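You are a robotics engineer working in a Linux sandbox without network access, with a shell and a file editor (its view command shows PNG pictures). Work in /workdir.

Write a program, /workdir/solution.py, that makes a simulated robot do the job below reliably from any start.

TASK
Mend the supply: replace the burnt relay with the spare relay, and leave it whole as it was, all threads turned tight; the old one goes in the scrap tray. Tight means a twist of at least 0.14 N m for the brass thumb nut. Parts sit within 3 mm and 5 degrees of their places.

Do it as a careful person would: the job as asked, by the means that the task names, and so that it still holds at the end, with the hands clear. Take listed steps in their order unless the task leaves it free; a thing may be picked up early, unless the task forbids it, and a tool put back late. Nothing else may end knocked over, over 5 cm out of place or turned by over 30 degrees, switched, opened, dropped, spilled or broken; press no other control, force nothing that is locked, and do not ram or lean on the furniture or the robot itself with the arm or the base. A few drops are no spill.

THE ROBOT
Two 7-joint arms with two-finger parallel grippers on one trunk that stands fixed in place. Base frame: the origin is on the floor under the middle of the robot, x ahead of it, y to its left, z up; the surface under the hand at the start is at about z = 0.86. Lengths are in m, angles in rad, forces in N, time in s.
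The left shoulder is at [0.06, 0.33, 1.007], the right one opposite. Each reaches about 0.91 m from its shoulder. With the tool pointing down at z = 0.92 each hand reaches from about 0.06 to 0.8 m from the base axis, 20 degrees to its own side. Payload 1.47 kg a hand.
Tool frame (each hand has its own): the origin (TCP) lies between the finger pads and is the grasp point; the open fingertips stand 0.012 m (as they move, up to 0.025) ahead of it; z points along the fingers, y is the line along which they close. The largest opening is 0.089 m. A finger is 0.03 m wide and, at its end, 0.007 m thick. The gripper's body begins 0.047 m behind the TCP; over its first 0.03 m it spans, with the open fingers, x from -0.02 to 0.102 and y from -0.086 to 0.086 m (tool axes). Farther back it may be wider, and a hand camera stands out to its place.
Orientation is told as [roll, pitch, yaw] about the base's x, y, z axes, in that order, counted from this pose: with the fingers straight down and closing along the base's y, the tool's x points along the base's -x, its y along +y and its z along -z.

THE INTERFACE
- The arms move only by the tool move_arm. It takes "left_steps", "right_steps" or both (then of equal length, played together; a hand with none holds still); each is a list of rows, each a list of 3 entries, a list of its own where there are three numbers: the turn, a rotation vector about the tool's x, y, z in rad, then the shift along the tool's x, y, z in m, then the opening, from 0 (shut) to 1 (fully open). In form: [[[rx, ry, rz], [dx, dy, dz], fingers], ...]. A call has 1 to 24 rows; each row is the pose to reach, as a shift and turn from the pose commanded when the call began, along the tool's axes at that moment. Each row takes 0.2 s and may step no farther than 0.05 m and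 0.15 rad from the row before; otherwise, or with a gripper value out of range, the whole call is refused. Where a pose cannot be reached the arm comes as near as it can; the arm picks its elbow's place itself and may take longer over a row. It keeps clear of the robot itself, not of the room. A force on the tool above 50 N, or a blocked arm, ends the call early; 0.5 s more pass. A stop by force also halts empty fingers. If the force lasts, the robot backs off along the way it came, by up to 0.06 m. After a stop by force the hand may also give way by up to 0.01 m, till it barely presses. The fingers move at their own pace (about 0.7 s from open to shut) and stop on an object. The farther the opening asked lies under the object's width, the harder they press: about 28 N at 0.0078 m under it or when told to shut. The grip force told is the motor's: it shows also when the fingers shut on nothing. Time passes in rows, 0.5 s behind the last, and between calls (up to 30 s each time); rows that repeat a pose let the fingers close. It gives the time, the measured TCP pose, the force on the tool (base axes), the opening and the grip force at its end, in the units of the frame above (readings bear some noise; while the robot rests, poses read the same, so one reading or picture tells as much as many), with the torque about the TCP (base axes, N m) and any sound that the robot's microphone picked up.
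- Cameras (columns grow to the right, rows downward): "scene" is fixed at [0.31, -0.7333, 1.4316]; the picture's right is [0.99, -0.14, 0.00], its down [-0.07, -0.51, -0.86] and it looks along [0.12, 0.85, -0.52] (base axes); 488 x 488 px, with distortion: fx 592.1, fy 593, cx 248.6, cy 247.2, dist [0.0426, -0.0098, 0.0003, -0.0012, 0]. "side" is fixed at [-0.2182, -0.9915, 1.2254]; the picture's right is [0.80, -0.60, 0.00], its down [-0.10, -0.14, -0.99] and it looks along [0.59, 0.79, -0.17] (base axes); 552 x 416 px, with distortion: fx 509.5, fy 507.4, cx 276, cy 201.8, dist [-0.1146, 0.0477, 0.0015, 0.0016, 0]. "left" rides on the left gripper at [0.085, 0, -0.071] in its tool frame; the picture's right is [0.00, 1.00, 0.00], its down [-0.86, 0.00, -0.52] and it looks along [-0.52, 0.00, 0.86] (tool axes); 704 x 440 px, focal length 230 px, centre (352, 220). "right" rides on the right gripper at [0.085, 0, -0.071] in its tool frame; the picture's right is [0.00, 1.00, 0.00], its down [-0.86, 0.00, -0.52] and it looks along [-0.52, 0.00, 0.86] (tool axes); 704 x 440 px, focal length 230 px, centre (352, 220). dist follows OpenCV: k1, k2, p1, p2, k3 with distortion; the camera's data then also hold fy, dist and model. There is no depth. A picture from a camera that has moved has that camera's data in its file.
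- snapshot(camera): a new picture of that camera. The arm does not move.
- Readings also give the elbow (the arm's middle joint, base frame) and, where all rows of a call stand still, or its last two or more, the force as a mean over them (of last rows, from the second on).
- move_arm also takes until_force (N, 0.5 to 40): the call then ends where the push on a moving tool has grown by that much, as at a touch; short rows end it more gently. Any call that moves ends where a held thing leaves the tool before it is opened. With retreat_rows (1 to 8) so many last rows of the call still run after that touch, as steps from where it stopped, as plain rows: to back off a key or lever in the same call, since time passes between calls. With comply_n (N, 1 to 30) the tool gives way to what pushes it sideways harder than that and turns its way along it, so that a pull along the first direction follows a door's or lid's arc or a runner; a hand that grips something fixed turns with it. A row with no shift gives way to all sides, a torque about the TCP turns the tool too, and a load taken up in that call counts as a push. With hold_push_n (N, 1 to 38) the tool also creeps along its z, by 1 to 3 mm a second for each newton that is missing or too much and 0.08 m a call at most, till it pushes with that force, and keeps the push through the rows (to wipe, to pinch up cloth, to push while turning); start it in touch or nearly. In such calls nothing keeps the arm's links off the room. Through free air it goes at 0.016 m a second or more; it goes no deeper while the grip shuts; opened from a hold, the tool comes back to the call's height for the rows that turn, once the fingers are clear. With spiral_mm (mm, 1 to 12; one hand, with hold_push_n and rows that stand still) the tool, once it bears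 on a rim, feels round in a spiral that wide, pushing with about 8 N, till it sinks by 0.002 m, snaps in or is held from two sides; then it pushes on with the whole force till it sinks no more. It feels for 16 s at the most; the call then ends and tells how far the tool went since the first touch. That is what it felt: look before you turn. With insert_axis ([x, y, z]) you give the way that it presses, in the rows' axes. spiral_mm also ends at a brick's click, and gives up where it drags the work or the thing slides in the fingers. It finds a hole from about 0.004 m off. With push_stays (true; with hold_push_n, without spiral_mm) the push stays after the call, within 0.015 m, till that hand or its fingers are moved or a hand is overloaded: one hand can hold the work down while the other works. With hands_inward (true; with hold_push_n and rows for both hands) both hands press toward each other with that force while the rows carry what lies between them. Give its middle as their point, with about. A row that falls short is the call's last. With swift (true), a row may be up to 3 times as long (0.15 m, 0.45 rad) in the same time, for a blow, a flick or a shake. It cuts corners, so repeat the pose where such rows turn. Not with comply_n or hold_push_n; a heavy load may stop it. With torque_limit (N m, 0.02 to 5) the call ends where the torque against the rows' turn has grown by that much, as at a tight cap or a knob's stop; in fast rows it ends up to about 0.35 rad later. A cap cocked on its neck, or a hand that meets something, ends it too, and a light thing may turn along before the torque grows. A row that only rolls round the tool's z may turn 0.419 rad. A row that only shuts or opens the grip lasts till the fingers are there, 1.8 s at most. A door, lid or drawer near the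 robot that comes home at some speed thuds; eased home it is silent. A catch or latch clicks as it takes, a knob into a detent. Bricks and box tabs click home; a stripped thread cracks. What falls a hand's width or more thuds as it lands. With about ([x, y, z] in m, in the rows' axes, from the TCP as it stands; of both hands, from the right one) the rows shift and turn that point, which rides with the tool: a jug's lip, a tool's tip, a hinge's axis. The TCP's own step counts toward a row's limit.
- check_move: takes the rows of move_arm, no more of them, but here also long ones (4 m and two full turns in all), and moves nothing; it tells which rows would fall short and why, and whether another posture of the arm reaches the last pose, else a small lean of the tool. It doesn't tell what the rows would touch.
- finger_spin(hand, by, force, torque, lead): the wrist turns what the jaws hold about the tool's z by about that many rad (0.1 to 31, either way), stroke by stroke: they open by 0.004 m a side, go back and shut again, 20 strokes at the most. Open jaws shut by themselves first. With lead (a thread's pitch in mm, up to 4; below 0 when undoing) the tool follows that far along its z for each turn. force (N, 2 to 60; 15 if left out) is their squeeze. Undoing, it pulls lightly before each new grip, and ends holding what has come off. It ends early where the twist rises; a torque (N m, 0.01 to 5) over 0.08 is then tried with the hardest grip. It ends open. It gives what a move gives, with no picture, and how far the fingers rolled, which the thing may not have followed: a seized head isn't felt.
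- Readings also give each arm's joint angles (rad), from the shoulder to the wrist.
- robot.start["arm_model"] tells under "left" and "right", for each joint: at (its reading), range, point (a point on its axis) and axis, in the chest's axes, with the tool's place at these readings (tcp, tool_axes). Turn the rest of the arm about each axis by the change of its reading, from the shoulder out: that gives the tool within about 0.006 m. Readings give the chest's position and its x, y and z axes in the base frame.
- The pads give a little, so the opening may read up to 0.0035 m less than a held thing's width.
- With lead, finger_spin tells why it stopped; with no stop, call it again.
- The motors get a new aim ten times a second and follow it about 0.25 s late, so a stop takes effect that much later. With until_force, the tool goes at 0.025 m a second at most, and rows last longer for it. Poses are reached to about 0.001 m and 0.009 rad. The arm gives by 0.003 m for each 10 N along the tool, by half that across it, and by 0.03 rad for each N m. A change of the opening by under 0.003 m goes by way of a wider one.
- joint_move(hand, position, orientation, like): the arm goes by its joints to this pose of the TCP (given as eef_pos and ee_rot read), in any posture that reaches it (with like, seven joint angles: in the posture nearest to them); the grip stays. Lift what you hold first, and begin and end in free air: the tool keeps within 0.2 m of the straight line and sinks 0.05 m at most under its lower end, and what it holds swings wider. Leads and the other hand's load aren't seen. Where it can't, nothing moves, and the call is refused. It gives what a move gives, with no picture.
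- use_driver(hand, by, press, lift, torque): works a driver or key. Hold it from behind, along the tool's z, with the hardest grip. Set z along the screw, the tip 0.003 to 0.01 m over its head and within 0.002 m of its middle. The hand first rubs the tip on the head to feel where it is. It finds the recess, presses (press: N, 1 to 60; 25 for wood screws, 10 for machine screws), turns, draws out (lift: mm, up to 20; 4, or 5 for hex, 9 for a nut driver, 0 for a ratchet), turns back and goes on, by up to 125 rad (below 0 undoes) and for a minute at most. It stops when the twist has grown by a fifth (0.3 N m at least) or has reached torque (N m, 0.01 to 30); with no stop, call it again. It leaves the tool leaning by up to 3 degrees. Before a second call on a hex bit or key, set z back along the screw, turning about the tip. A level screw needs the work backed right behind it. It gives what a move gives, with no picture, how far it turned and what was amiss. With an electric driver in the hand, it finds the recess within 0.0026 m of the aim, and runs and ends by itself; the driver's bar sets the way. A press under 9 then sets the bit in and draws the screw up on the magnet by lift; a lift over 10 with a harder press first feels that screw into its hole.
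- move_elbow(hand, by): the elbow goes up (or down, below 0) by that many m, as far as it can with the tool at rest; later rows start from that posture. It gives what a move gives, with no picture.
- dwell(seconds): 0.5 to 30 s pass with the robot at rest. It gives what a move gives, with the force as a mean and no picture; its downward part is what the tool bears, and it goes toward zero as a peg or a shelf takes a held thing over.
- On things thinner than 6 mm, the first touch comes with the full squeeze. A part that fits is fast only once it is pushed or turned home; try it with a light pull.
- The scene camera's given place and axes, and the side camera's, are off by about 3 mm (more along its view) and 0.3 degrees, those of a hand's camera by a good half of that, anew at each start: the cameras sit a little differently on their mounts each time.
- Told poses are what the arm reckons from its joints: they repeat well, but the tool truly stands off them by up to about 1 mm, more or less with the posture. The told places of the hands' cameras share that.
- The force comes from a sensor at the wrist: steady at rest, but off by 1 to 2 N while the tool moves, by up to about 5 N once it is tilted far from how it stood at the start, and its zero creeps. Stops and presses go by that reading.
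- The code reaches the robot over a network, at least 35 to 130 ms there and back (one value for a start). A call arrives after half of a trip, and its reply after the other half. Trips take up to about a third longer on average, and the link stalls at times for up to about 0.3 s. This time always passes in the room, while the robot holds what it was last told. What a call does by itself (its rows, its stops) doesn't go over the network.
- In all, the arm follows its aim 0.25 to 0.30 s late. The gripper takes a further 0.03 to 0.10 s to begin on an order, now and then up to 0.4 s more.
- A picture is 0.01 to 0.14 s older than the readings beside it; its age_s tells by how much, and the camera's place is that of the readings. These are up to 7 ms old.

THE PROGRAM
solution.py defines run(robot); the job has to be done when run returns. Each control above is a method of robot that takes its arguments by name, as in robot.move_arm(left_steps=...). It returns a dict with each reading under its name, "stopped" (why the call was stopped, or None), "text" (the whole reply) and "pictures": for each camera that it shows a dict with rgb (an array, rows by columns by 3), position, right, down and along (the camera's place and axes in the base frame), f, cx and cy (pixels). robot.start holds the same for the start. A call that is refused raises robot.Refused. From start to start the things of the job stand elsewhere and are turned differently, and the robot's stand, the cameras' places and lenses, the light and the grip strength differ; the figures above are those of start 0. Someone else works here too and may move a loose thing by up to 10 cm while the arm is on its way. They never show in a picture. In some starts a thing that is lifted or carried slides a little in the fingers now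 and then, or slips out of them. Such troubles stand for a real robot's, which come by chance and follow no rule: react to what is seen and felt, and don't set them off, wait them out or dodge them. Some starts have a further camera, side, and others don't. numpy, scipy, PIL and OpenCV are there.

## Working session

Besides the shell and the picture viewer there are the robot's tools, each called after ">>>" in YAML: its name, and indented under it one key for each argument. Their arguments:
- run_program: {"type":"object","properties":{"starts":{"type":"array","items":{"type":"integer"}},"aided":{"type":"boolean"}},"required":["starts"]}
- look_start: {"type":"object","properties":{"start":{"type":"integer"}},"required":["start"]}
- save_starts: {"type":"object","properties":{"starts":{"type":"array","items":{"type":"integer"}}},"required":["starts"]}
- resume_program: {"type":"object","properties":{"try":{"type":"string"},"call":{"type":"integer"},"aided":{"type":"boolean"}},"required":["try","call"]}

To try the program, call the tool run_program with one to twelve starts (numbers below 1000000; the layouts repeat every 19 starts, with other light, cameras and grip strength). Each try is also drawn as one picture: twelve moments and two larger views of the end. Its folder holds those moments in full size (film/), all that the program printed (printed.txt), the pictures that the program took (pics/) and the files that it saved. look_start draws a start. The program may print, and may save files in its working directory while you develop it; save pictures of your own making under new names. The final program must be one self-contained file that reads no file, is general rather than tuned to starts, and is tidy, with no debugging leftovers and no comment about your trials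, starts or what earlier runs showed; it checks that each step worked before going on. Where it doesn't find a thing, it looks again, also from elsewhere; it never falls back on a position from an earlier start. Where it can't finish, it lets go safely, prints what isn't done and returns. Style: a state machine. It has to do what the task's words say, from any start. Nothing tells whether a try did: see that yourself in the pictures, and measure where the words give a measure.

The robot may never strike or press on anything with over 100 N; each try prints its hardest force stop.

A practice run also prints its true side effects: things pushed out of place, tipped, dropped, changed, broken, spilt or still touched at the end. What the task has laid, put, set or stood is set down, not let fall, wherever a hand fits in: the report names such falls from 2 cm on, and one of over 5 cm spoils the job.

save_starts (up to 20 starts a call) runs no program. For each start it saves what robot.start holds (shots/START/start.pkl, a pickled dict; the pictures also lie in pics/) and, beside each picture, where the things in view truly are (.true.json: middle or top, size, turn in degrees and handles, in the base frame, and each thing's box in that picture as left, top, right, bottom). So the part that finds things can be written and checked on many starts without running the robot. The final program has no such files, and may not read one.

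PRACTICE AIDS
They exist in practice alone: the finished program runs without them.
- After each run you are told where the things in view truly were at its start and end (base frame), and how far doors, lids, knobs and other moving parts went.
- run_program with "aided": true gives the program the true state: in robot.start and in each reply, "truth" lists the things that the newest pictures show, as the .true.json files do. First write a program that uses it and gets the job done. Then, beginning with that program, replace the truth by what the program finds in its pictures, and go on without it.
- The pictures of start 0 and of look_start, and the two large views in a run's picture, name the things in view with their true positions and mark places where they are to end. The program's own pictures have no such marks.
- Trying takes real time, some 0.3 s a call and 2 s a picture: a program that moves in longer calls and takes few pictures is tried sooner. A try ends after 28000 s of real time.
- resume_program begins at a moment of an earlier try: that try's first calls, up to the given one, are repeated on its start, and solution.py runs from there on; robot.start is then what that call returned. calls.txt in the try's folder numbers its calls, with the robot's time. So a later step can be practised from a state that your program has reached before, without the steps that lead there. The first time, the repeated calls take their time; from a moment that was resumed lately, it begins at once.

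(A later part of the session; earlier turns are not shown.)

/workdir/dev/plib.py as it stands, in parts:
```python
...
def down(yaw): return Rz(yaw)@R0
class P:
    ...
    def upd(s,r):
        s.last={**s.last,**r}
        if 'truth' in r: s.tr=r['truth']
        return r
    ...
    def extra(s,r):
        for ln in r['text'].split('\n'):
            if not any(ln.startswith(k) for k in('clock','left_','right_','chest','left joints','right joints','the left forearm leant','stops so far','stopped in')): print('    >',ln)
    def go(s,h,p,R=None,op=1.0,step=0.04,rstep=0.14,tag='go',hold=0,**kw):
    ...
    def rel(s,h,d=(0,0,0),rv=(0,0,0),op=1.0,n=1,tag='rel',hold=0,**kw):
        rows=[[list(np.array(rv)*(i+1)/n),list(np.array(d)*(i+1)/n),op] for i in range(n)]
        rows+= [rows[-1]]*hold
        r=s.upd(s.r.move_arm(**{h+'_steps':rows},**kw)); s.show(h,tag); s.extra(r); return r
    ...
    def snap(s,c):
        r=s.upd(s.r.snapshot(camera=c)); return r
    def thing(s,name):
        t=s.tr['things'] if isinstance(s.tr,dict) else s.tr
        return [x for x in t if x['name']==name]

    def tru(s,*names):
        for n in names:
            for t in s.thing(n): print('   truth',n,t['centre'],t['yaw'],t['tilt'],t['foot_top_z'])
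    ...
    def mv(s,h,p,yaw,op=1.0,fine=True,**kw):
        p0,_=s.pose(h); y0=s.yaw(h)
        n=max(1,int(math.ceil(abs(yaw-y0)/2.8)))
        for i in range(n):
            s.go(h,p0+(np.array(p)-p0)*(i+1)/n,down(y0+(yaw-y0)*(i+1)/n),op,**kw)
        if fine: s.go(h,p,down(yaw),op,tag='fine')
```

View /workdir/v/a.png

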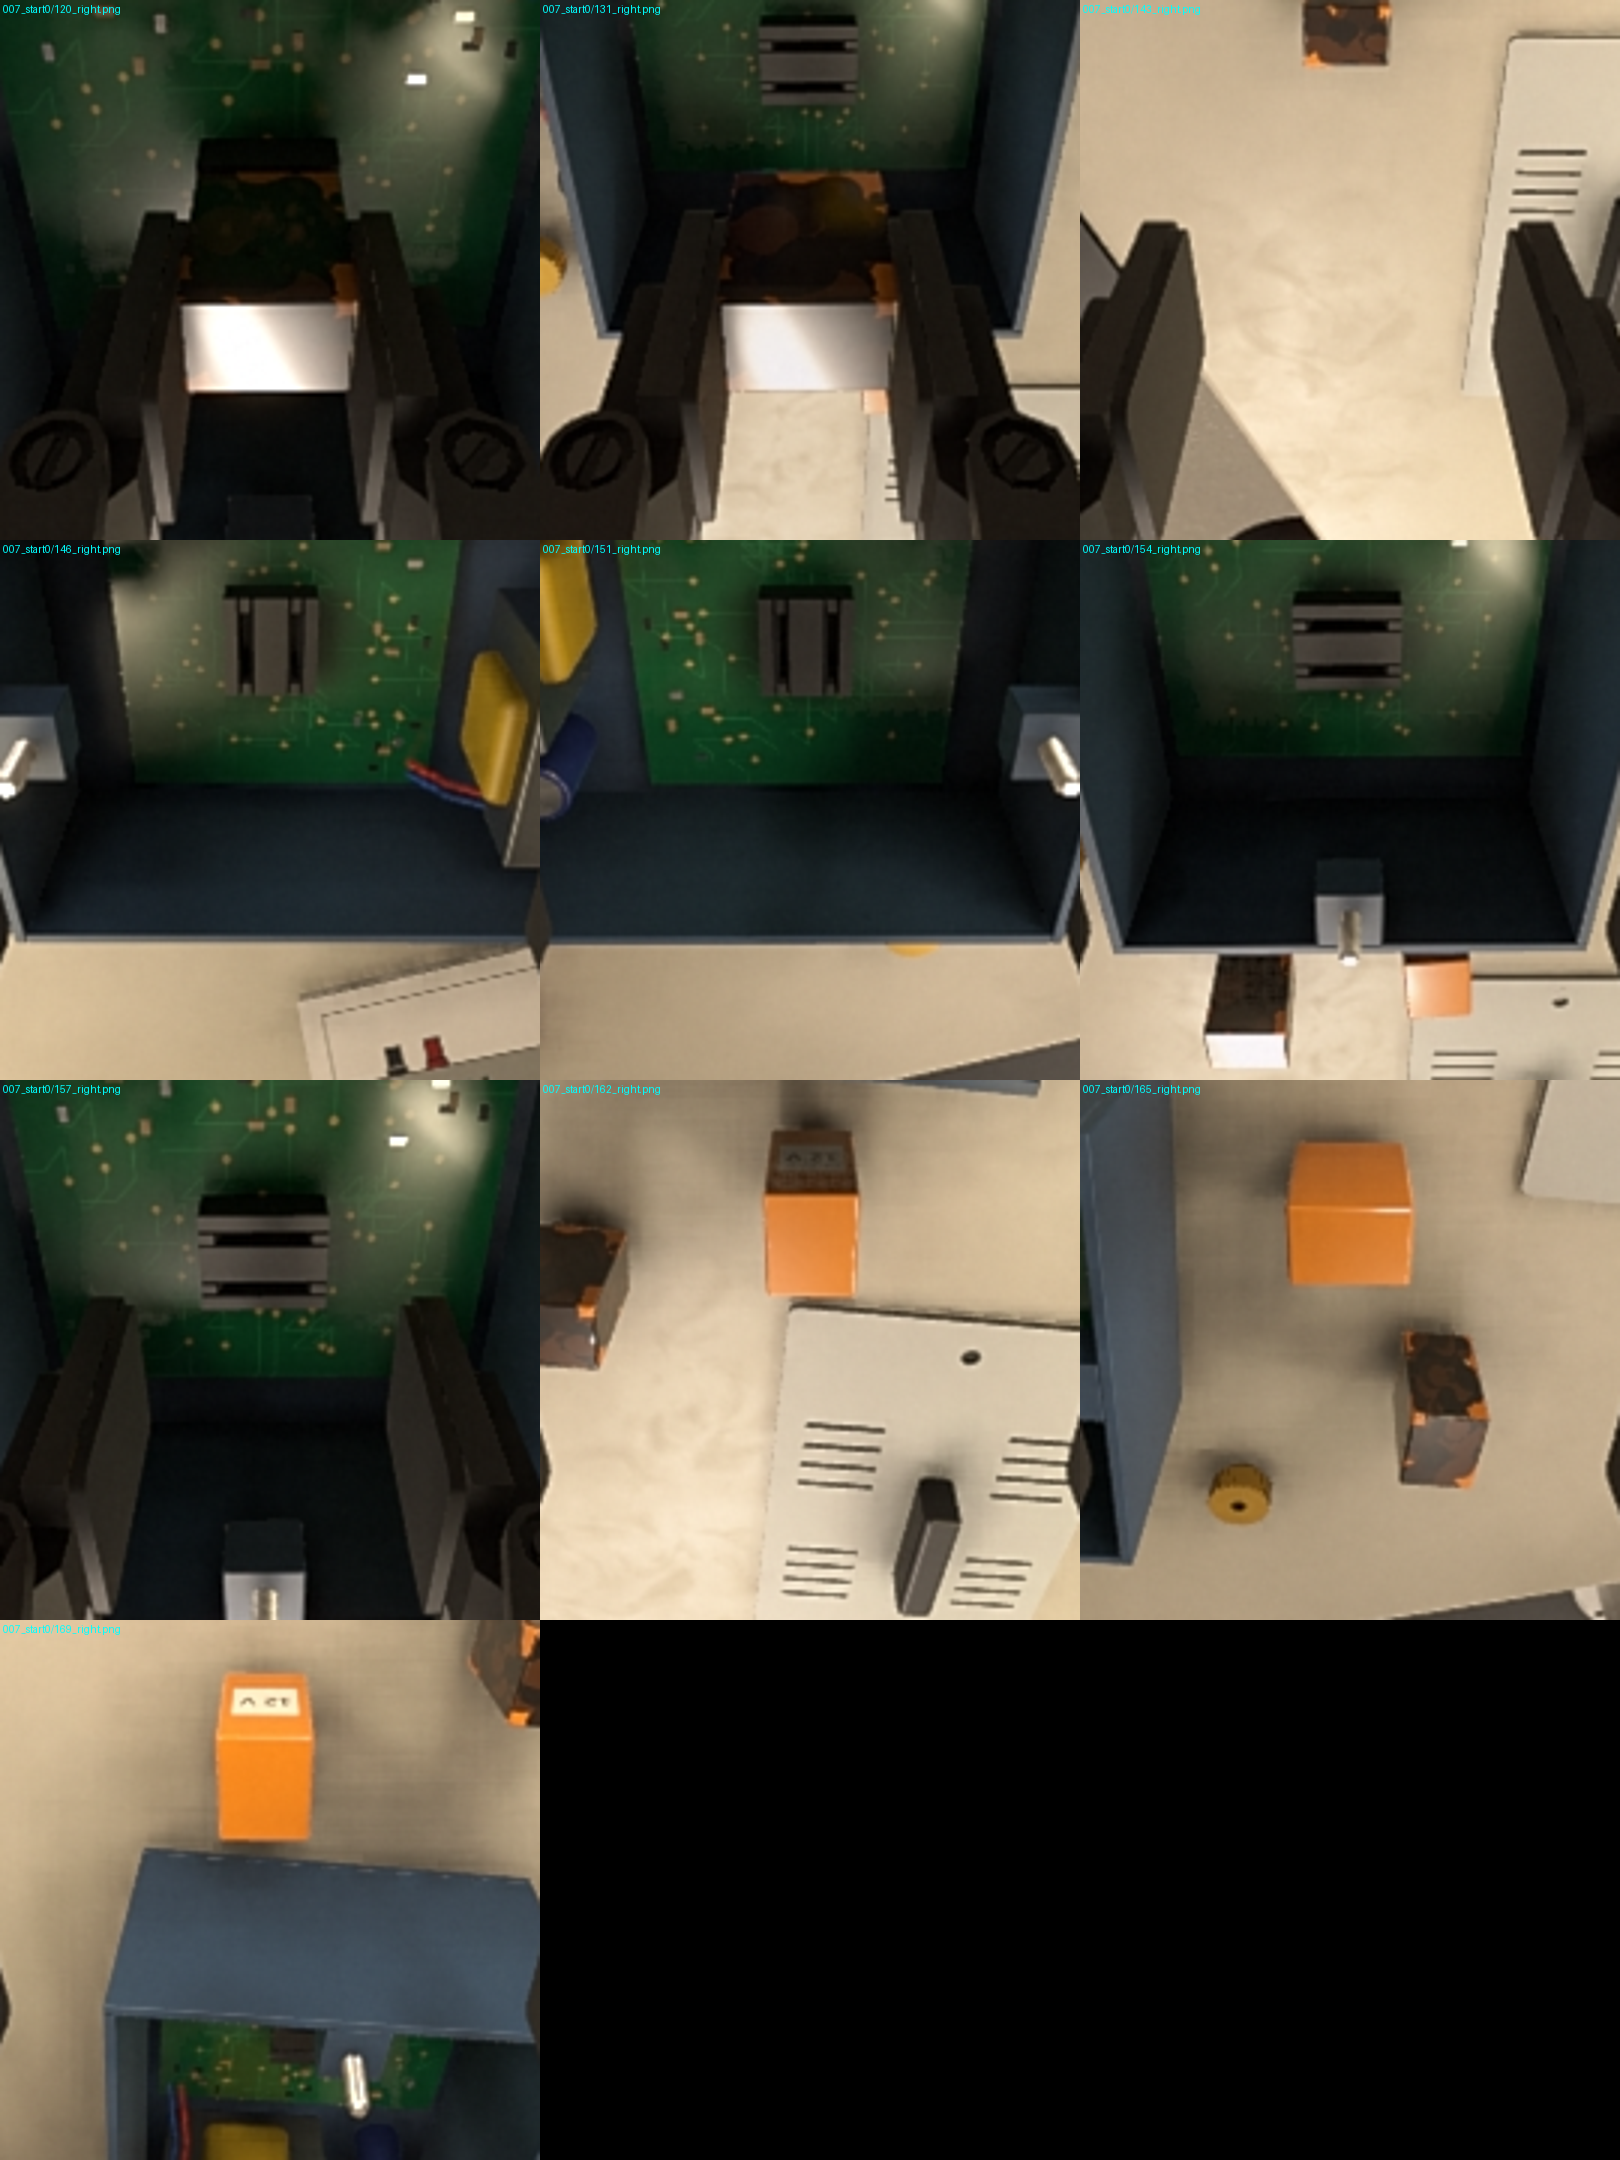

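View /workdir/v/b.png

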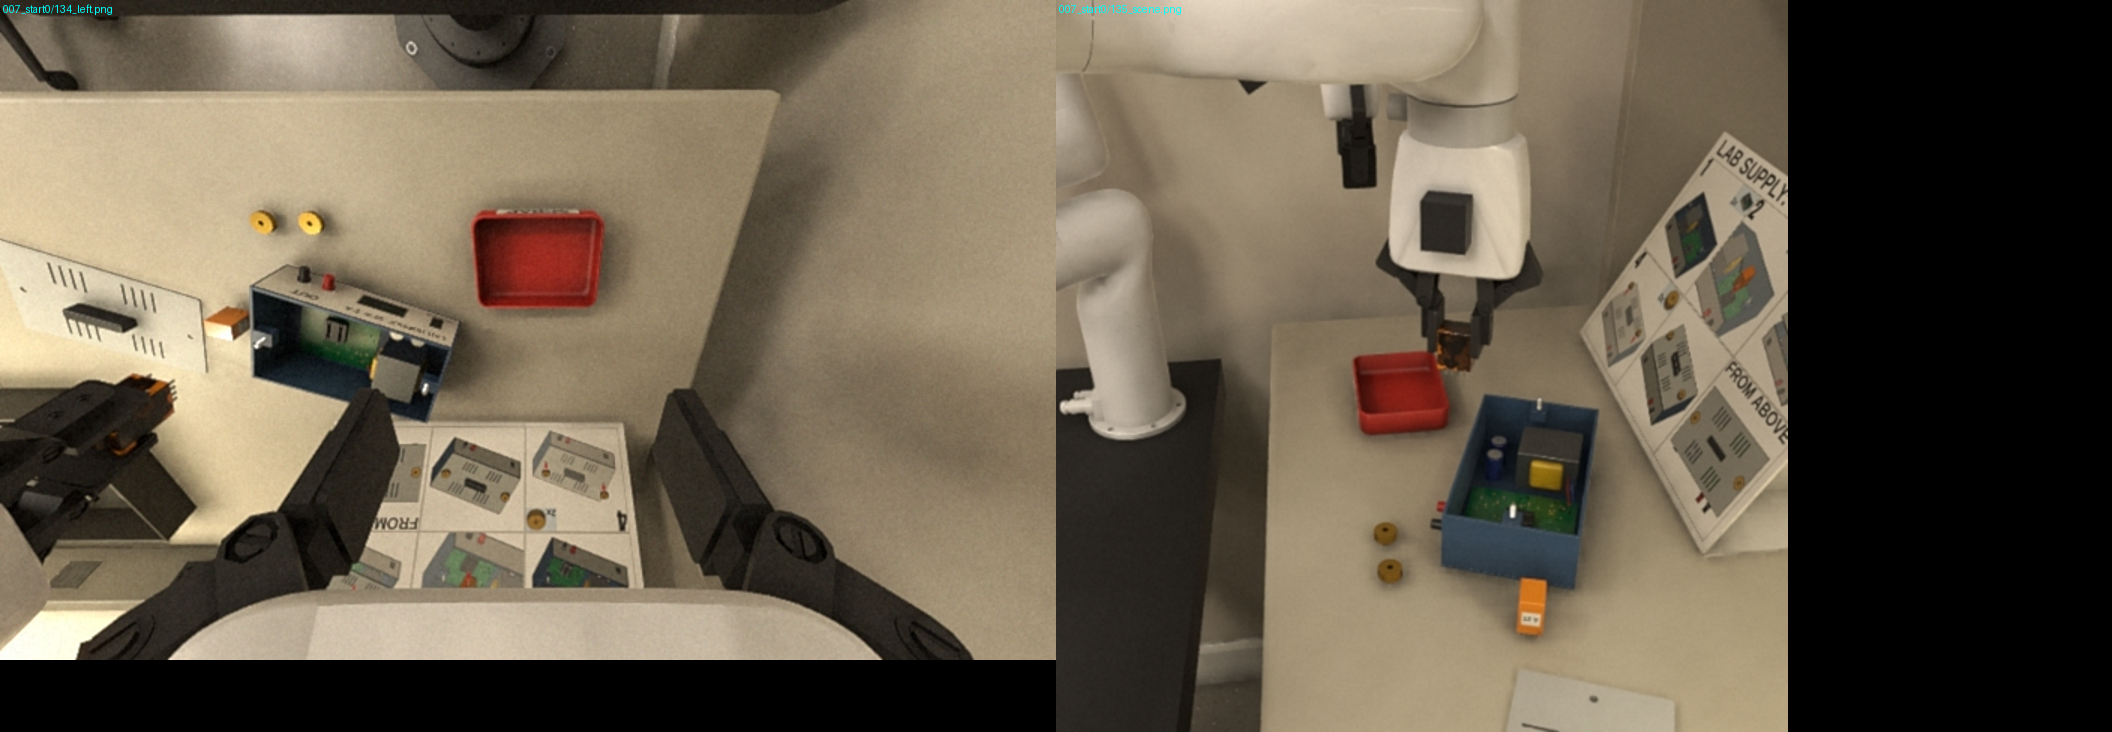

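```bash
cd /workdir; cat > dev/e6.py <<'EOF'
def run(robot):
    p=P(robot); h='right'
    s=np.array([0.47,-0.222,0.881]); ys=math.radians(164-360)
    p.mv(h,s+[0,0,0.08],ys,op=.5)
    p.mv(h,[s[0],s[1],0.907],ys,op=.5); p.snap(h)
    p.rel(h,op=0,hold=2)
    p.rel(h,d=(0,0,-0.08),op=0,n=3); p.snap(h); p.tru('spare relay')
    b=np.array([0.486,-0.109,0.894]); yaw=math.radians(-112)
    p.mv(h,[b[0],b[1],0.987],yaw,op=0); p.snap(h); p.tru('spare relay')
    R=down(yaw)
    for off in [(0.003,0),(0.002,0),(-0.002,0),(0.001,0),(-0.001,0),(0,0.003),(0,-0.003),(0,0.002),(0,-0.002),(0,0.001),(0,-0.001),(0,0)]:
        q=np.array([b[0],b[1],0.931])+R@np.array([off[0],off[1],0])
        print('OFF',off)
        p.mv(h,q,yaw,op=0)
        p.rel(h,d=(0,0,0.012),n=12,op=0,until_force=5,tag='touch'); p.tru('spare relay')
        p.rel(h,op=0,hold=2,tag='rest')
        p.rel(h,d=(0,0,-0.008),op=0,n=2,tag='go')
    p.mv(h,[b[0],b[1],0.931],yaw,op=0); p.snap(h)
    p.rel(h,d=(0,0,0.012),n=12,op=0,until_force=5,tag='touch')
    for i in range(10):
        p.rel(h,d=(0,0,0.0012),op=0,hold=2,tag='push'); p.tru('spare relay')
        if p.last[h+'_ft_force'][2]>22: break
    p.snap(h)
EOF
cat dev/plib.py dev/e6.py > solution.py
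```

```text
(no output)
```

>>> resume_program:
  try: "007_start0"
  call: 147
  aided: true

```text
start 0: the program ran to its end; ended at 492 s after 86 calls; force stops 0; side effects: ps relay is still touched; picture: runs/008_start0/film.png
truly, at the start (base frame, m): bench supply case middle [0.492, -0.072, 0.898], turned -112.0 degrees; supply cover middle [0.499, -0.075, 0.935], turned -112.0 degrees; spare relay middle [0.47, -0.222, 0.881], turned 164.0 degrees; brass thumb nut middle [0.531, 0.005, 0.933], turned -112.0 degrees; brass thumb nut middle [0.467, -0.155, 0.933], turned -112.0 degrees; scrap top [0.399, 0.13, 0.864], turned -90.0 degrees; scrap tray middle [0.399, 0.13, 0.875], turned -90.0 degrees; supply leaflet middle [0.746, 0.048, 0.993], turned -91.0 degrees
truly, at the end (base frame, m): bench supply case middle [0.491, -0.072, 0.898], turned -112.0 degrees; supply cover middle [0.469, -0.38, 0.871], turned -112.0 degrees; spare relay middle [0.486, -0.109, 0.894], turned -112.0 degrees; brass thumb nut middle [0.361, -0.101, 0.866], turned -68.0 degrees; brass thumb nut middle [0.36, -0.15, 0.866], turned -112.0 degrees; burnt relay middle [0.4, -0.228, 0.881], turned -111.0 degrees; scrap top [0.399, 0.13, 0.864], turned -90.0 degrees; scrap tray middle [0.399, 0.13, 0.875], turned -90.0 degrees; supply leaflet middle [0.746, 0.048, 0.993], turned -91.0 degrees
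.1096, 0.9341] r=[-0.003, 0.0, -1.958] F=[0.1, 0.1, -0.5] M=[-0.03, 0.02, 0.01] w=0.028 gf=28.1 q7=-0.696
[fine] t=477.2 p=[0.4855, -0.1083, 0.9321] r=[-0.003, 0.0, -1.958] F=[0.1, 0.0, -0.3] M=[0.0, 0.02, 0.02] w=0.028 gf=27.8 q7=-0.693
[touch] t=479.6 p=[0.4862, -0.109, 0.9265] r=[-0.002, 0.0, -1.958] F=[0.3, -0.6, -0.3] M=[-0.05, 0.02, 0.02] w=0.028 gf=28.0 q7=-0.695 stop=stopped in row 9 (right hand): the force on the tool changed by as much as was asked; the 
[push] t=480.9 p=[0.4861, -0.1089, 0.9265] r=[0.002, -0.002, -1.96] F=[0.9, -2.3, 1.6] M=[-0.13, -0.03, 0.01] w=0.028 gf=28.2 q7=-0.688
   truth spare relay [0.486, -0.109, 0.9] -112.0 0 [0.879, 0.92]
[push] t=482.2 p=[0.4862, -0.1088, 0.9265] r=[-0.002, -0.003, -1.96] F=[-1.4, -2.8, 4.1] M=[-0.18, 0.07, 0.02] w=0.028 gf=27.9 q7=-0.689
   truth spare relay [0.486, -0.108, 0.9] -112.0 1 [0.879, 0.92]
[push] t=483.4 p=[0.486, -0.109, 0.9264] r=[0.002, 0.0, -1.96] F=[0.0, -1.7, 4.6] M=[-0.14, 0.02, 0.02] w=0.028 gf=28.1 q7=-0.691
   truth spare relay [0.486, -0.109, 0.9] -112.0 0 [0.879, 0.92]
[push] t=484.7 p=[0.4863, -0.1089, 0.926] r=[-0.002, -0.003, -1.96] F=[-2.4, -3.6, 6.9] M=[-0.18, 0.12, 0.02] w=0.028 gf=27.9 q7=-0.689
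   truth spare relay [0.486, -0.109, 0.899] -112.0 1 [0.878, 0.92]
[push] t=486.0 p=[0.4859, -0.109, 0.9257] r=[0.001, 0.0, -1.96] F=[-0.9, -2.3, 7.4] M=[-0.16, 0.09, 0.02] w=0.028 gf=28.1 q7=-0.691
   truth spare relay [0.486, -0.109, 0.899] -112.0 0 [0.878, 0.92]
[push] t=487.2 p=[0.4863, -0.1089, 0.9248] r=[-0.002, -0.003, -1.96] F=[-3.3, -4.1, 9.6] M=[-0.21, 0.18, 0.01] w=0.028 gf=28.0 q7=-0.688
   truth spare relay [0.486, -0.109, 0.898] -112.0 1 [0.877, 0.919]
[push] t=488.5 p=[0.4861, -0.109, 0.9248] r=[0.002, 0.0, -1.96] F=[-2.2, -2.9, 9.9] M=[-0.18, 0.1, 0.02] w=0.028 gf=28.1 q7=-0.689
   truth spare relay [0.486, -0.109, 0.898] -112.0 0 [0.877, 0.919]
[push] t=489.8 p=[0.4862, -0.1089, 0.9244] r=[0.002, -0.002, -1.96] F=[-2.8, -4.5, 11.7] M=[-0.24, 0.16, 0.02] w=0.028 gf=27.4 q7=-0.686
   truth spare relay [0.486, -0.109, 0.897] -112.0 1 [0.877, 0.918]
[push] t=491.0 p=[0.4861, -0.109, 0.9237] r=[0.002, 0.0, -1.96] F=[-2.9, -3.6, 12.6] M=[-0.2, 0.16, 0.03] w=0.028 gf=27.9 q7=-0.689
   truth spare relay [0.486, -0.109, 0.897] -112.0 0 [0.876, 0.918]
[push] t=492.3 p=[0.4862, -0.1091, 0.9215] r=[0.002, -0.002, -1.96] F=[-3.0, -4.6, 11.4] M=[-0.21, 0.1, 0.02] w=0.028 gf=28.2 q7=-0.686
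    > heard: snap
   truth spare relay [0.486, -0.109, 0.894] -112.0 1 [0.873, 0.915]
```

```bash
cd /workdir; d=$(ls -d runs/* | tail -1); grep -v "^\[go\|^\[fine\|^\[touch" $d/printed.txt | head -48| cut -c1-110; ls $d/pics/*.png | xargs -n1 basename | tr '\n' ' '; tail -1 $d/calls.txt
```

```text
[rel] t=393.8 p=[0.4703, -0.2219, 0.908] r=[0.007, 0.002, 2.868] F=[0.0, -0.1, 0.0] M=[0.0, 0.0, 0.01] w=0.028
[rel] t=395.1 p=[0.4695, -0.2221, 0.9875] r=[0.005, 0.003, 2.867] F=[0.0, -0.2, -0.7] M=[0.02, 0.01, 0.02] w=0
   truth spare relay [0.47, -0.222, 0.961] 164.0 0 [0.94, 0.982]
   truth spare relay [0.486, -0.108, 0.96] -112.0 0 [0.939, 0.981]
OFF (0.003, 0)
   truth spare relay [0.487, -0.107, 0.901] -112.0 0 [0.88, 0.922]
[rest] t=404.4 p=[0.4874, -0.1071, 0.9278] r=[-0.001, -0.001, -1.951] F=[-0.3, -0.2, 0.2] M=[0.03, -0.01, 0.02
OFF (0.002, 0)
   truth spare relay [0.487, -0.106, 0.901] -112.0 0 [0.88, 0.922]
[rest] t=410.6 p=[0.4872, -0.1067, 0.9279] r=[-0.002, -0.002, -1.951] F=[0.0, 0.0, 0.2] M=[0.0, -0.01, 0.02] w
OFF (-0.002, 0)
   truth spare relay [0.486, -0.109, 0.899] -112.0 1 [0.878, 0.92]
[rest] t=417.3 p=[0.4859, -0.1102, 0.9263] r=[-0.002, 0.012, -1.951] F=[2.9, 2.3, -1.2] M=[0.1, -0.15, 0.02] w
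OFF (0.001, 0)
   truth spare relay [0.486, -0.109, 0.9] -113.0 1 [0.879, 0.921]
[rest] t=423.7 p=[0.4868, -0.109, 0.9266] r=[-0.005, -0.006, -1.963] F=[-0.5, -2.6, 0.4] M=[-0.1, 0.04, 0.01] 
OFF (-0.001, 0)
   truth spare relay [0.486, -0.109, 0.899] -112.0 0 [0.879, 0.92]
[rest] t=430.2 p=[0.4864, -0.1091, 0.9264] r=[0.005, 0.002, -1.96] F=[2.5, 0.3, -0.5] M=[0.01, -0.14, 0.02] w=
OFF (0, 0.003)
   truth spare relay [0.488, -0.11, 0.901] -112.0 0 [0.88, 0.922]
[rest] t=436.1 p=[0.4886, -0.1105, 0.9277] r=[0.002, 0.002, -1.95] F=[-0.3, 0.0, 0.2] M=[-0.03, -0.01, 0.02] w
OFF (0, -0.003)
   truth spare relay [0.484, -0.108, 0.9] -112.0 0 [0.879, 0.92]
[rest] t=442.6 p=[0.484, -0.1085, 0.9267] r=[0.009, 0.005, -1.96] F=[2.5, 0.1, -0.3] M=[-0.01, -0.13, 0.02] w=
OFF (0, 0.002)
   truth spare relay [0.487, -0.109, 0.9] -112.0 1 [0.879, 0.921]
[rest] t=448.9 p=[0.4875, -0.1097, 0.9266] r=[-0.004, 0.0, -1.958] F=[0.1, -0.2, 0.0] M=[0.01, 0.01, 0.03] w=0
OFF (0, -0.002)
   truth spare relay [0.484, -0.108, 0.9] -112.0 1 [0.879, 0.92]
[rest] t=455.4 p=[0.4849, -0.1081, 0.9265] r=[0.0, -0.007, -1.95] F=[0.3, 0.2, -0.4] M=[0.0, -0.03, 0.01] w=0.
OFF (0, 0.001)
   truth spare relay [0.487, -0.109, 0.9] -112.0 0 [0.879, 0.921]
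[rest] t=461.7 p=[0.4872, -0.1096, 0.9268] r=[0.005, 0.003, -1.958] F=[-0.3, 0.2, -0.1] M=[-0.04, -0.01, 0.02]
OFF (0, -0.001)
   truth spare relay [0.485, -0.109, 0.9] -112.0 0 [0.879, 0.92]
[rest] t=468.1 p=[0.4855, -0.1089, 0.9266] r=[-0.002, 0.0, -1.949] F=[0.2, -0.2, 0.2] M=[0.0, 0.0, 0.03] w=0.0
OFF (0, 0)
   truth spare relay [0.486, -0.109, 0.9] -112.0 0 [0.879, 0.92]
[rest] t=474.4 p=[0.4867, -0.1092, 0.9266] r=[-0.002, 0.0, -1.958] F=[0.4, 0.0, 0.2] M=[-0.04, 0.02, 0.01] w=0
[push] t=480.9 p=[0.4861, -0.1089, 0.9265] r=[0.002, -0.002, -1.96] F=[0.9, -2.3, 1.6] M=[-0.13, -0.03, 0.01] 
   truth spare relay [0.486, -0.109, 0.9] -112.0 0 [0.879, 0.92]
[push] t=482.2 p=[0.4862, -0.1088, 0.9265] r=[-0.002, -0.003, -1.96] F=[-1.4, -2.8, 4.1] M=[-0.18, 0.07, 0.02]
   truth spare relay [0.486, -0.108, 0.9] -112.0 1 [0.879, 0.92]
[push] t=483.4 p=[0.486, -0.109, 0.9264] r=[0.002, 0.0, -1.96] F=[0.0, -1.7, 4.6] M=[-0.14, 0.02, 0.02] w=0.02
   truth spare relay [0.486, -0.109, 0.9] -112.0 0 [0.879, 0.92]
[push] t=484.7 p=[0.4863, -0.1089, 0.926] r=[-0.002, -0.003, -1.96] F=[-2.4, -3.6, 6.9] M=[-0.18, 0.12, 0.02] 
   truth spare relay [0.486, -0.109, 0.899] -112.0 1 [0.878, 0.92]
171_right.png 176_right.png 179_right.png 182_right.png 249_right.png 261_right.png 233 492.4 s snapshot
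```

```bash
cd /workdir; cat > dev/e7.py <<'EOF'
def run(robot):
    p=P(robot); h='right'
    p.rel(h,d=(0,0,-0.003),op=0,hold=1)
    p.rel(h,op=0.5,hold=1)
    p.rel(h,d=(0,0,-0.1),op=0.5,n=3); p.snap(h); p.tru('spare relay')
    yaw=math.radians(-112); R=down(yaw)
    p.mv(h,[0.469,-0.38,1.0],yaw,op=.5,fine=False)
    p.mv(h,[0.469,-0.38,0.890],yaw,op=.5)
    p.rel(h,op=0,hold=2)
    p.rel(h,d=(0,0,-0.1),op=0,n=3)
    c=np.array([0.499,-0.075,0.935])
    p.mv(h,[c[0],c[1],0.99],yaw,op=0); p.snap(h); p.tru('supply cover')
    for off in [(0.003,0),(0.002,0),(-0.002,0),(0.001,0),(-0.001,0),(0,0.002),(0,-0.002),(0,0.001),(0,-0.001),(0,0)]:
        q=np.array([c[0],c[1],0.970])+R@np.array([off[0],off[1],0])
        print('OFF',off)
        p.mv(h,q,yaw,op=0); p.snap(h)
        p.rel(h,d=(0,0,0.02),n=10,op=0,until_force=5,tag='touch'); p.tru('supply cover')
        if off!=(0,0): p.rel(h,d=(0,0,-0.018),op=0,n=2,tag='go')
    p.snap(h)
    p.rel(h,op=0.5,hold=1)
    p.rel(h,d=(0,0,-0.06),op=0.5,n=3); p.snap(h); p.tru('supply cover')
    p.mv(h,[0.36,-0.15,1.0],-0.4,op=.45,fine=False)
    p.mv(h,[0.36,-0.15,0.887],-0.4-1.57,op=.45)
    p.rel(h,op=0,hold=2)
    p.rel(h,d=(0,0,-0.1),op=0,n=3); p.snap(h)
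    n=np.array([0.467,-0.155,0.933])
    p.mv(h,[n[0],n[1],0.987],-0.4,op=0); p.snap(h); p.tru('brass thumb nut')
    R=down(-0.4)
    for off in [(0.003,0),(0.002,0),(-0.002,0),(0.001,0),(-0.001,0),(0,0.002),(0,-0.002),(0,0.001),(0,-0.001),(0,0)]:
        q=np.array([n[0],n[1],0.968])+R@np.array([off[0],off[1],0])
        print('OFF',off)
        p.mv(h,q,-0.4,op=0)
        p.rel(h,d=(0,0,0.012),n=6,op=0,until_force=4,tag='touch'); print(p.thing('brass thumb nut')[-1])
        if off!=(0,0): p.rel(h,d=(0,0,-0.008),op=0,n=2,tag='go')
    p.snap(h)
EOF
cat dev/plib.py dev/e7.py > solution.py
```

```text
(no output)
```

>>> resume_program:
  try: "008_start0"
  call: 233
  aided: true

```text
start 0: the program ran to its end; ended at 615 s after 114 calls; force stops 0; side effects: ps nut1 is still touched; picture: runs/009_start0/film.png
truly, at the start (base frame, m): bench supply case middle [0.492, -0.072, 0.898], turned -112.0 degrees; supply cover middle [0.499, -0.075, 0.935], turned -112.0 degrees; spare relay middle [0.47, -0.222, 0.881], turned 164.0 degrees; brass thumb nut middle [0.531, 0.005, 0.933], turned -112.0 degrees; brass thumb nut middle [0.467, -0.155, 0.933], turned -112.0 degrees; scrap top [0.399, 0.13, 0.864], turned -90.0 degrees; scrap tray middle [0.399, 0.13, 0.875], turned -90.0 degrees; supply leaflet middle [0.746, 0.048, 0.993], turned -91.0 degrees
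truly, at the end (base frame, m): bench supply case middle [0.491, -0.073, 0.898], turned -112.0 degrees; supply cover middle [0.499, -0.075, 0.935], turned -112.0 degrees; spare relay middle [0.485, -0.109, 0.894], turned -113.0 degrees; brass thumb nut middle [0.361, -0.101, 0.866], turned -68.0 degrees; brass thumb nut middle [0.467, -0.155, 0.942], turned -20.0 degrees; burnt relay middle [0.4, -0.228, 0.881], turned -111.0 degrees; scrap top [0.399, 0.13, 0.864], turned -90.0 degrees; scrap tray middle [0.399, 0.13, 0.875], turned -90.0 degrees; supply leaflet middle [0.746, 0.048, 0.993], turned -91.0 degrees
0.002)
[fine] t=600.0 p=[0.4664, -0.1567, 0.9674] r=[0.002, 0.009, -0.405] F=[0.3, 0.1, -0.3] M=[-0.03, 0.05, 0.02] w=0.022 gf=27.4 q7=-2.346
[touch] t=601.4 p=[0.4663, -0.1575, 0.9645] r=[0.002, 0.009, -0.405] F=[0.2, 0.0, 0.4] M=[0.0, 0.01, 0.02] w=0.022 gf=28.4 q7=-2.347 stop=stopped in row 4 (right hand): the force on the tool changed by as much as was asked; the 
{'name': 'brass thumb nut', 'centre': [0.467, -0.157, 0.943], 'size': [0.022, 0.022, 0.013], 'yaw': -22.0, 'tilt': 0, 'foot_top_z': [0.937, 0.95]}
[go] t=602.5 p=[0.466, -0.1575, 0.9722] r=[0.002, 0.009, -0.405] F=[0.1, 0.0, -0.5] M=[-0.02, 0.03, 0.02] w=0.022 gf=27.9 q7=-2.349
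OFF (0, 0.001)
[fine] t=604.2 p=[0.4674, -0.1538, 0.9679] r=[0.004, 0.005, -0.398] F=[0.0, 0.1, -0.3] M=[-0.02, 0.01, 0.02] w=0.022 gf=27.8 q7=-2.347
[touch] t=605.7 p=[0.4677, -0.1537, 0.9645] r=[0.004, 0.005, -0.397] F=[0.0, -0.1, 0.4] M=[-0.02, 0.03, 0.02] w=0.022 gf=27.6 q7=-2.347 stop=stopped in row 4 (right hand): the force on the tool changed by as much as was asked; the 
{'name': 'brass thumb nut', 'centre': [0.468, -0.154, 0.943], 'size': [0.022, 0.022, 0.013], 'yaw': -21.0, 'tilt': 0, 'foot_top_z': [0.937, 0.95]}
[go] t=606.7 p=[0.4675, -0.1539, 0.9725] r=[0.004, 0.005, -0.397] F=[0.1, 0.1, -0.3] M=[-0.03, 0.03, 0.03] w=0.022 gf=27.6 q7=-2.347
OFF (0, -0.001)
[fine] t=608.5 p=[0.4668, -0.156, 0.9678] r=[-0.005, 0.002, -0.405] F=[0.0, 0.3, -0.1] M=[-0.05, 0.0, 0.03] w=0.022 gf=27.7 q7=-2.337
[touch] t=610.1 p=[0.4672, -0.155, 0.9638] r=[-0.004, 0.0, -0.405] F=[0.3, 0.0, 0.5] M=[-0.01, 0.05, 0.02] w=0.022 gf=28.4 q7=-2.335 stop=stopped in row 5 (right hand): the force on the tool changed by as much as was asked; the 
{'name': 'brass thumb nut', 'centre': [0.467, -0.155, 0.943], 'size': [0.022, 0.022, 0.013], 'yaw': -21.0, 'tilt': 0, 'foot_top_z': [0.936, 0.949]}
[go] t=611.1 p=[0.4665, -0.156, 0.971] r=[-0.005, 0.002, -0.405] F=[0.1, -0.2, -0.4] M=[0.01, 0.02, 0.02] w=0.022 gf=27.7 q7=-2.337
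OFF (0, 0)
[fine] t=612.9 p=[0.4669, -0.1551, 0.9677] r=[0.005, -0.004, -0.395] F=[0.1, 0.0, -0.5] M=[-0.02, 0.02, 0.03] w=0.022 gf=28.3 q7=-2.347
[touch] t=614.5 p=[0.4668, -0.1547, 0.9636] r=[0.007, -0.005, -0.396] F=[-0.1, -0.1, 0.2] M=[0.01, -0.02, 0.03] w=0.022 gf=27.8 q7=-2.347 stop=stopped in row 5 (right hand): the force on the tool changed by as much as was asked; the 
{'name': 'brass thumb nut', 'centre': [0.467, -0.155, 0.943], 'size': [0.022, 0.022, 0.013], 'yaw': -20.0, 'tilt': 0, 'foot_top_z': [0.936, 0.949]}
```

```bash
cd /workdir; d=$(ls -d runs/* | tail -1); grep -v "^\[go\|^\[rel" $d/printed.txt | sed 's/w=0.*q7=[-0-9.]*//; s/stop=.*/STOP/; s/.name.: .brass thumb nut., //; s/.size.*yaw//' | cut -c1-120; ls $d/pics/*.png | xargs -n1 basename | tr '\n' ' '; tail -1 $d/calls.txt
```

```text
   truth spare relay [0.486, -0.109, 0.894] -112.0 1 [0.873, 0.915]
[fine] t=500.8 p=[0.4695, -0.3809, 0.8896] r=[0.002, -0.004, -1.951] F=[-0.2, 0.1, 0.1] M=[-0.03, -0.01, 0.02] 
[fine] t=506.8 p=[0.4986, -0.0749, 0.9907] r=[0.002, -0.005, -1.953] F=[0.0, 0.1, -1.7] M=[-0.03, 0.0, 0.02] 
   truth supply cover [0.498, -0.075, 0.973] -112.0 0 [0.96, 0.985]
OFF (0.003, 0)
[fine] t=508.9 p=[0.5002, -0.0724, 0.9703] r=[0.0, -0.005, -1.958] F=[-0.1, 0.3, -1.6] M=[-0.05, -0.01, 0.02] 
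[touch] t=510.7 p=[0.5014, -0.0722, 0.9664] r=[0.004, 0.004, -1.957] F=[-0.6, -0.6, 0.8] M=[0.14, -0.09, 0.02]  STOP
   truth supply cover [0.501, -0.072, 0.949] -112.0 0 [0.937, 0.96]
OFF (0.002, 0)
[fine] t=513.7 p=[0.5002, -0.0738, 0.9705] r=[0.004, 0.0, -1.953] F=[0.5, 0.0, -1.7] M=[-0.03, 0.04, 0.03] 
[touch] t=515.5 p=[0.5, -0.0728, 0.9666] r=[0.007, 0.004, -1.948] F=[-0.5, -0.2, 0.1] M=[0.08, -0.03, 0.05]  STOP
   truth supply cover [0.5, -0.073, 0.949] -112.0 0 [0.937, 0.961]
OFF (-0.002, 0)
[fine] t=518.3 p=[0.4984, -0.0766, 0.9698] r=[-0.002, -0.004, -1.958] F=[0.0, -0.1, -1.7] M=[0.01, 0.0, 0.02] 
[touch] t=520.2 p=[0.4984, -0.0761, 0.9622] r=[0.0, 0.003, -1.955] F=[1.4, 0.6, -2.5] M=[0.07, -0.05, 0.12]  STOP
   truth supply cover [0.498, -0.076, 0.944] -112.0 0 [0.933, 0.956]
OFF (0.001, 0)
[fine] t=523.0 p=[0.4992, -0.0752, 0.9698] r=[0.0, 0.002, -1.958] F=[0.1, 0.0, -1.8] M=[-0.01, 0.01, 0.02] 
[touch] t=526.0 p=[0.4999, -0.0745, 0.9536] r=[0.0, 0.005, -1.956] F=[-0.3, 0.1, 0.0] M=[0.15, -0.02, 0.06]  STOP
   truth supply cover [0.499, -0.074, 0.936] -112.0 0 [0.924, 0.947]
OFF (-0.001, 0)
[fine] t=528.7 p=[0.4985, -0.0759, 0.9691] r=[0.0, 0.002, -1.95] F=[0.1, -0.1, -1.5] M=[0.01, 0.02, 0.03] 
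[touch] t=531.7 p=[0.4994, -0.0753, 0.9535] r=[0.002, 0.005, -1.948] F=[0.5, 0.6, -0.9] M=[-0.06, 0.01, 0.02]  STOP
   truth supply cover [0.499, -0.075, 0.936] -112.0 0 [0.924, 0.947]
OFF (0, 0.002)
[fine] t=534.5 p=[0.5002, -0.0764, 0.9698] r=[0.004, -0.005, -1.957] F=[-0.1, 0.2, -1.7] M=[-0.04, -0.01, 0.02] 
[touch] t=536.3 p=[0.5012, -0.0758, 0.9664] r=[0.003, 0.007, -1.955] F=[0.2, 0.0, -1.1] M=[0.0, 0.0, 0.01]  STOP
   truth supply cover [0.501, -0.075, 0.948] -112.0 0 [0.937, 0.96]
OFF (0, -0.002)
[fine] t=539.1 p=[0.4974, -0.0753, 0.9695] r=[-0.003, -0.005, -1.954] F=[0.0, 0.2, -1.7] M=[-0.04, 0.02, 0.02] 
[touch] t=541.0 p=[0.4978, -0.0749, 0.9652] r=[0.0, -0.009, -1.956] F=[0.1, 0.0, -1.3] M=[-0.04, -0.01, 0.01]  STOP
   truth supply cover [0.497, -0.075, 0.947] -112.0 1 [0.934, 0.96]
OFF (0, 0.001)
[fine] t=543.8 p=[0.4999, -0.0754, 0.9694] r=[-0.002, 0.002, -1.955] F=[0.1, 0.1, -1.6] M=[-0.02, 0.03, 0.02] 
[touch] t=545.5 p=[0.5005, -0.0749, 0.9658] r=[0.0, 0.003, -1.95] F=[-0.2, 0.1, -1.7] M=[0.0, 0.01, 0.04]  STOP
   truth supply cover [0.5, -0.075, 0.948] -112.0 0 [0.936, 0.96]
OFF (0, -0.001)
[fine] t=548.2 p=[0.4978, -0.0751, 0.9691] r=[0.002, -0.004, -1.958] F=[0.1, 0.1, -1.6] M=[-0.02, 0.02, 0.02] 
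[touch] t=550.1 p=[0.4972, -0.0749, 0.9649] r=[0.002, -0.005, -1.958] F=[0.1, 0.0, -1.4] M=[-0.03, 0.03, 0.01]  STOP
   truth supply cover [0.497, -0.075, 0.947] -112.0 1 [0.934, 0.96]
OFF (0, 0)
[fine] t=553.0 p=[0.4991, -0.0744, 0.9703] r=[0.002, -0.005, -1.959] F=[0.1, 0.2, -1.6] M=[-0.03, 0.02, 0.02] 
[touch] t=554.7 p=[0.4994, -0.0741, 0.9665] r=[0.002, -0.004, -1.959] F=[0.1, 0.0, -1.6] M=[0.0, 0.02, 0.02]  STOP
   truth supply cover [0.499, -0.074, 0.949] -112.0 1 [0.935, 0.962]
   truth supply cover [0.5, -0.075, 0.935] -111.0 0 [0.924, 0.947]
[fine] t=564.6 p=[0.3595, -0.1491, 0.8876] r=[0.004, -0.004, -1.963] F=[0.1, 0.2, 0.0] M=[-0.04, 0.03, 0.02] 
[fine] t=571.6 p=[0.4665, -0.1541, 0.9876] r=[-0.002, -0.002, -0.403] F=[0.1, -0.1, -0.3] M=[0.02, 0.01, 0.02] 
   truth brass thumb nut [0.361, -0.101, 0.866] -68.0 0 [0.86, 0.873]
   truth brass thumb nut [0.467, -0.154, 0.967] -22.0 0 [0.96, 0.973]
OFF (0.003, 0)
[fine] t=573.5 p=[0.4649, -0.1544, 0.9669] r=[0.002, 0.005, -0.405] F=[0.0, 0.0, -0.4] M=[0.0, 0.01, 0.03] 
[touch] t=575.1 p=[0.4653, -0.1546, 0.9642] r=[0.004, 0.004, -0.405] F=[1.0, 0.0, 0.0] M=[-0.02, -0.03, 0.03]  STOP
{'centre': [0.465, -0.155, 0.943], ': -22.0, 'tilt': 0, 'foot_top_z': [0.937, 0.95]}
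OFF (0.002, 0)
[fine] t=577.9 p=[0.4656, -0.1543, 0.9675] r=[-0.007, 0.003, -0.396] F=[0.2, -0.2, -0.3] M=[0.02, 0.04, 0.02] 
[touch] t=579.7 p=[0.4654, -0.1547, 0.963] r=[-0.004, -0.004, -0.396] F=[0.0, 0.0, 0.3] M=[-0.01, 0.03, 0.02]  STOP
{'centre': [0.466, -0.155, 0.942], ': -21.0, 'tilt': 0, 'foot_top_z': [0.935, 0.948]}
OFF (-0.002, 0)
[fine] t=582.5 p=[0.4687, -0.1556, 0.9673] r=[0.003, 0.0, -0.396] F=[0.1, 0.1, -0.3] M=[-0.02, 0.02, 0.02] 
[touch] t=583.9 p=[0.469, -0.1554, 0.9646] r=[0.003, 0.0, -0.396] F=[0.3, 0.1, 0.2] M=[-0.03, 0.03, 0.03]  STOP
{'centre': [0.469, -0.156, 0.944], ': -21.0, 'tilt': 0, 'foot_top_z': [0.937, 0.95]}
OFF (0.001, 0)
[fine] t=586.7 p=[0.4666, -0.1553, 0.9679] r=[0.003, 0.0, -0.396] F=[0.2, 0.0, -0.4] M=[-0.01, 0.03, 0.03] 
[touch] t=588.5 p=[0.4662, -0.1553, 0.9594] r=[0.002, 0.0, -0.396] F=[0.1, 0.0, 0.4] M=[-0.03, 0.05, 0.01]  STOP
{'centre': [0.466, -0.155, 0.938], ': -21.0, 'tilt': 0, 'foot_top_z': [0.932, 0.945]}
OFF (-0.001, 0)
[fine] t=591.3 p=[0.4674, -0.1551, 0.9674] r=[-0.005, -0.003, -0.394] F=[0.0, 0.2, -0.3] M=[-0.04, 0.01, 0.03] 
[touch] t=592.9 p=[0.4674, -0.1551, 0.9638] r=[-0.005, -0.001, -0.394] F=[-1.0, 0.1, 0.1] M=[-0.01, 0.04, 0.02]  STOP
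{'centre': [0.467, -0.155, 0.943], ': -21.0, 'tilt': 0, 'foot_top_z': [0.936, 0.949]}
OFF (0, 0.002)
[fine] t=595.7 p=[0.4681, -0.1539, 0.9682] r=[0.003, 0.0, -0.396] F=[0.0, 0.1, -0.3] M=[-0.03, 0.01, 0.03] 
[touch] t=597.2 p=[0.468, -0.1535, 0.9646] r=[0.003, 0.0, -0.396] F=[0.1, -0.1, 0.2] M=[-0.01, 0.03, 0.03]  STOP
{'centre': [0.468, -0.154, 0.944], ': -21.0, 'tilt': 0, 'foot_top_z': [0.937, 0.95]}
OFF (0, -0.002)
[fine] t=600.0 p=[0.4664, -0.1567, 0.9674] r=[0.002, 0.009, -0.405] F=[0.3, 0.1, -0.3] M=[-0.03, 0.05, 0.02] 
[touch] t=601.4 p=[0.4663, -0.1575, 0.9645] r=[0.002, 0.009, -0.405] F=[0.2, 0.0, 0.4] M=[0.0, 0.01, 0.02]  STOP
{'centre': [0.467, -0.157, 0.943], ': -22.0, 'tilt': 0, 'foot_top_z': [0.937, 0.95]}
OFF (0, 0.001)
[fine] t=604.2 p=[0.4674, -0.1538, 0.9679] r=[0.004, 0.005, -0.398] F=[0.0, 0.1, -0.3] M=[-0.02, 0.01, 0.02] 
[touch] t=605.7 p=[0.4677, -0.1537, 0.9645] r=[0.004, 0.005, -0.397] F=[0.0, -0.1, 0.4] M=[-0.02, 0.03, 0.02]  STOP
{'centre': [0.468, -0.154, 0.943], ': -21.0, 'tilt': 0, 'foot_top_z': [0.937, 0.95]}
OFF (0, -0.001)
[fine] t=608.5 p=[0.4668, -0.156, 0.9678] r=[-0.005, 0.002, -0.405] F=[0.0, 0.3, -0.1] M=[-0.05, 0.0, 0.03] 
[touch] t=610.1 p=[0.4672, -0.155, 0.9638] r=[-0.004, 0.0, -0.405] F=[0.3, 0.0, 0.5] M=[-0.01, 0.05, 0.02]  STOP
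{'centre': [0.467, -0.155, 0.943], ': -21.0, 'tilt': 0, 'foot_top_z': [0.936, 0.949]}
OFF (0, 0)
[fine] t=612.9 p=[0.4669, -0.1551, 0.9677] r=[0.005, -0.004, -0.395] F=[0.1, 0.0, -0.5] M=[-0.02, 0.02, 0.03] 
[touch] t=614.5 p=[0.4668, -0.1547, 0.9636] r=[0.007, -0.005, -0.396] F=[-0.1, -0.1, 0.2] M=[0.01, -0.02, 0.03]  STOP
{'centre': [0.467, -0.155, 0.943], ': -20.0, 'tilt': 0, 'foot_top_z': [0.936, 0.949]}
263_right.png 267_right.png 276_right.png 279_right.png 284_right.png 289_right.png 294_right.png 299_right.png 305_right.png 310_right.png 315_right.png 320_right.png 325_right.png 327_right.png 330_right.png 337_right.png 340_right.png 381_right.png 347 614.7 s snapshot
```

```bash
cd /workdir; cat > dev/e8.py <<'EOF'
def run(robot):
    p=P(robot); h='right'
    show=p.show
    def sh(h,tag,r=None):
        if tag not in('go','rel'): show(h,tag)
    p.show=sh
    p.rel(h,d=(0,0,-0.003),op=0,hold=1)
    p.rel(h,op=0.5,hold=1)
    p.rel(h,d=(0,0,-0.1),op=0.5,n=3)
    yaw=math.radians(-112); R=down(yaw)
    p.mv(h,[0.469,-0.38,1.0],yaw,op=.5,fine=False)
    p.mv(h,[0.469,-0.38,0.890],yaw,op=.5)
    p.rel(h,op=0,hold=2)
    p.rel(h,d=(0,0,-0.1),op=0,n=3)
    c=np.array([0.499,-0.0748,0.935])
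    p.mv(h,[c[0],c[1],0.99],yaw,op=0,fine=False)
    offs=[(0.002,0,0),(0,0.002,0),(-0.001,-0.001,0.012),(0,0,-0.015),(0,0,0)]
    for off in offs:
        q=np.array([c[0],c[1],0.969])+R@np.array([off[0],off[1],0])
        print('OFF',off)
        p.mv(h,q,yaw+off[2],op=0)
        p.rel(h,op=0,n=2,hold_push_n=5,spiral_mm=3,tag='spiral'); p.tru('supply cover','bench supply case')
        if off!=offs[-1]: p.go(h,[c[0],c[1],0.975] if p.last[h+'_eef_pos'][2]>0.964 else p.last[h+'_eef_pos'][:2]+[0.975],None,op=0)
    p.rel(h,op=0.5,hold=1)
    p.rel(h,d=(0,0,-0.06),op=0.5,n=3); p.tru('supply cover')
    p.mv(h,[0.36,-0.15,1.0],-0.4,op=.45,fine=False)
    p.mv(h,[0.36,-0.15,0.887],-0.4-1.57,op=.45)
    p.rel(h,op=0,hold=2)
    p.rel(h,d=(0,0,-0.1),op=0,n=3)
    n=np.array([0.4665,-0.155,0.933])
    p.mv(h,[n[0],n[1],0.987],0.4,op=0,fine=False)
    R=down(0.4)
    offs=[(0.002,0),(-0.0015,0.0015),(0,-0.002),(0,0)]
    for off in offs:
        q=np.array([n[0],n[1],0.967])+R@np.array([off[0],off[1],0])
        print('OFF',off)
        p.mv(h,q,0.4,op=0)
        p.rel(h,op=0,n=2,hold_push_n=4,spiral_mm=3,tag='spiral'); print(p.thing('brass thumb nut')[-1]['foot_top_z'])
        if off!=offs[-1]: p.go(h,p.last[h+'_eef_pos'][:2]+[0.97],None,op=0)
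    for i in range(10):
        rows=[[[0,0,0],[0,0,0],0.0]]+[[[0,0,0.41*(k+1)],[0,0,0.41*(k+1)*0.0008/6.28],0.0] for k in range(12)]
        r=p.upd(robot.move_arm(right_steps=rows,torque_limit=0.1))
        p.show(h,'turn'); p.extra(r); print(p.thing('brass thumb nut')[-1]['foot_top_z'],p.thing('brass thumb nut')[-1]['yaw'])
        if r['stopped']: break
        rows=[[[0,0,0],[0,0,0],0.38]]+[[[0,0,-0.41*(k+1)],[0,0,0],0.38] for k in range(12)]
        r=p.upd(robot.move_arm(right_steps=rows))
    p.rel(h,op=0,hold=2,tag='rest')
    for i in range(6):
        p.rel(h,rv=(0,0,0.03),op=0,hold=2,tag='twist'); print(p.thing('brass thumb nut')[-1]['yaw'])
        if abs(p.last[h+'_moment'][2])>0.2: break
EOF
cat dev/plib.py dev/e8.py > solution.py
```

```text
(no output)
```

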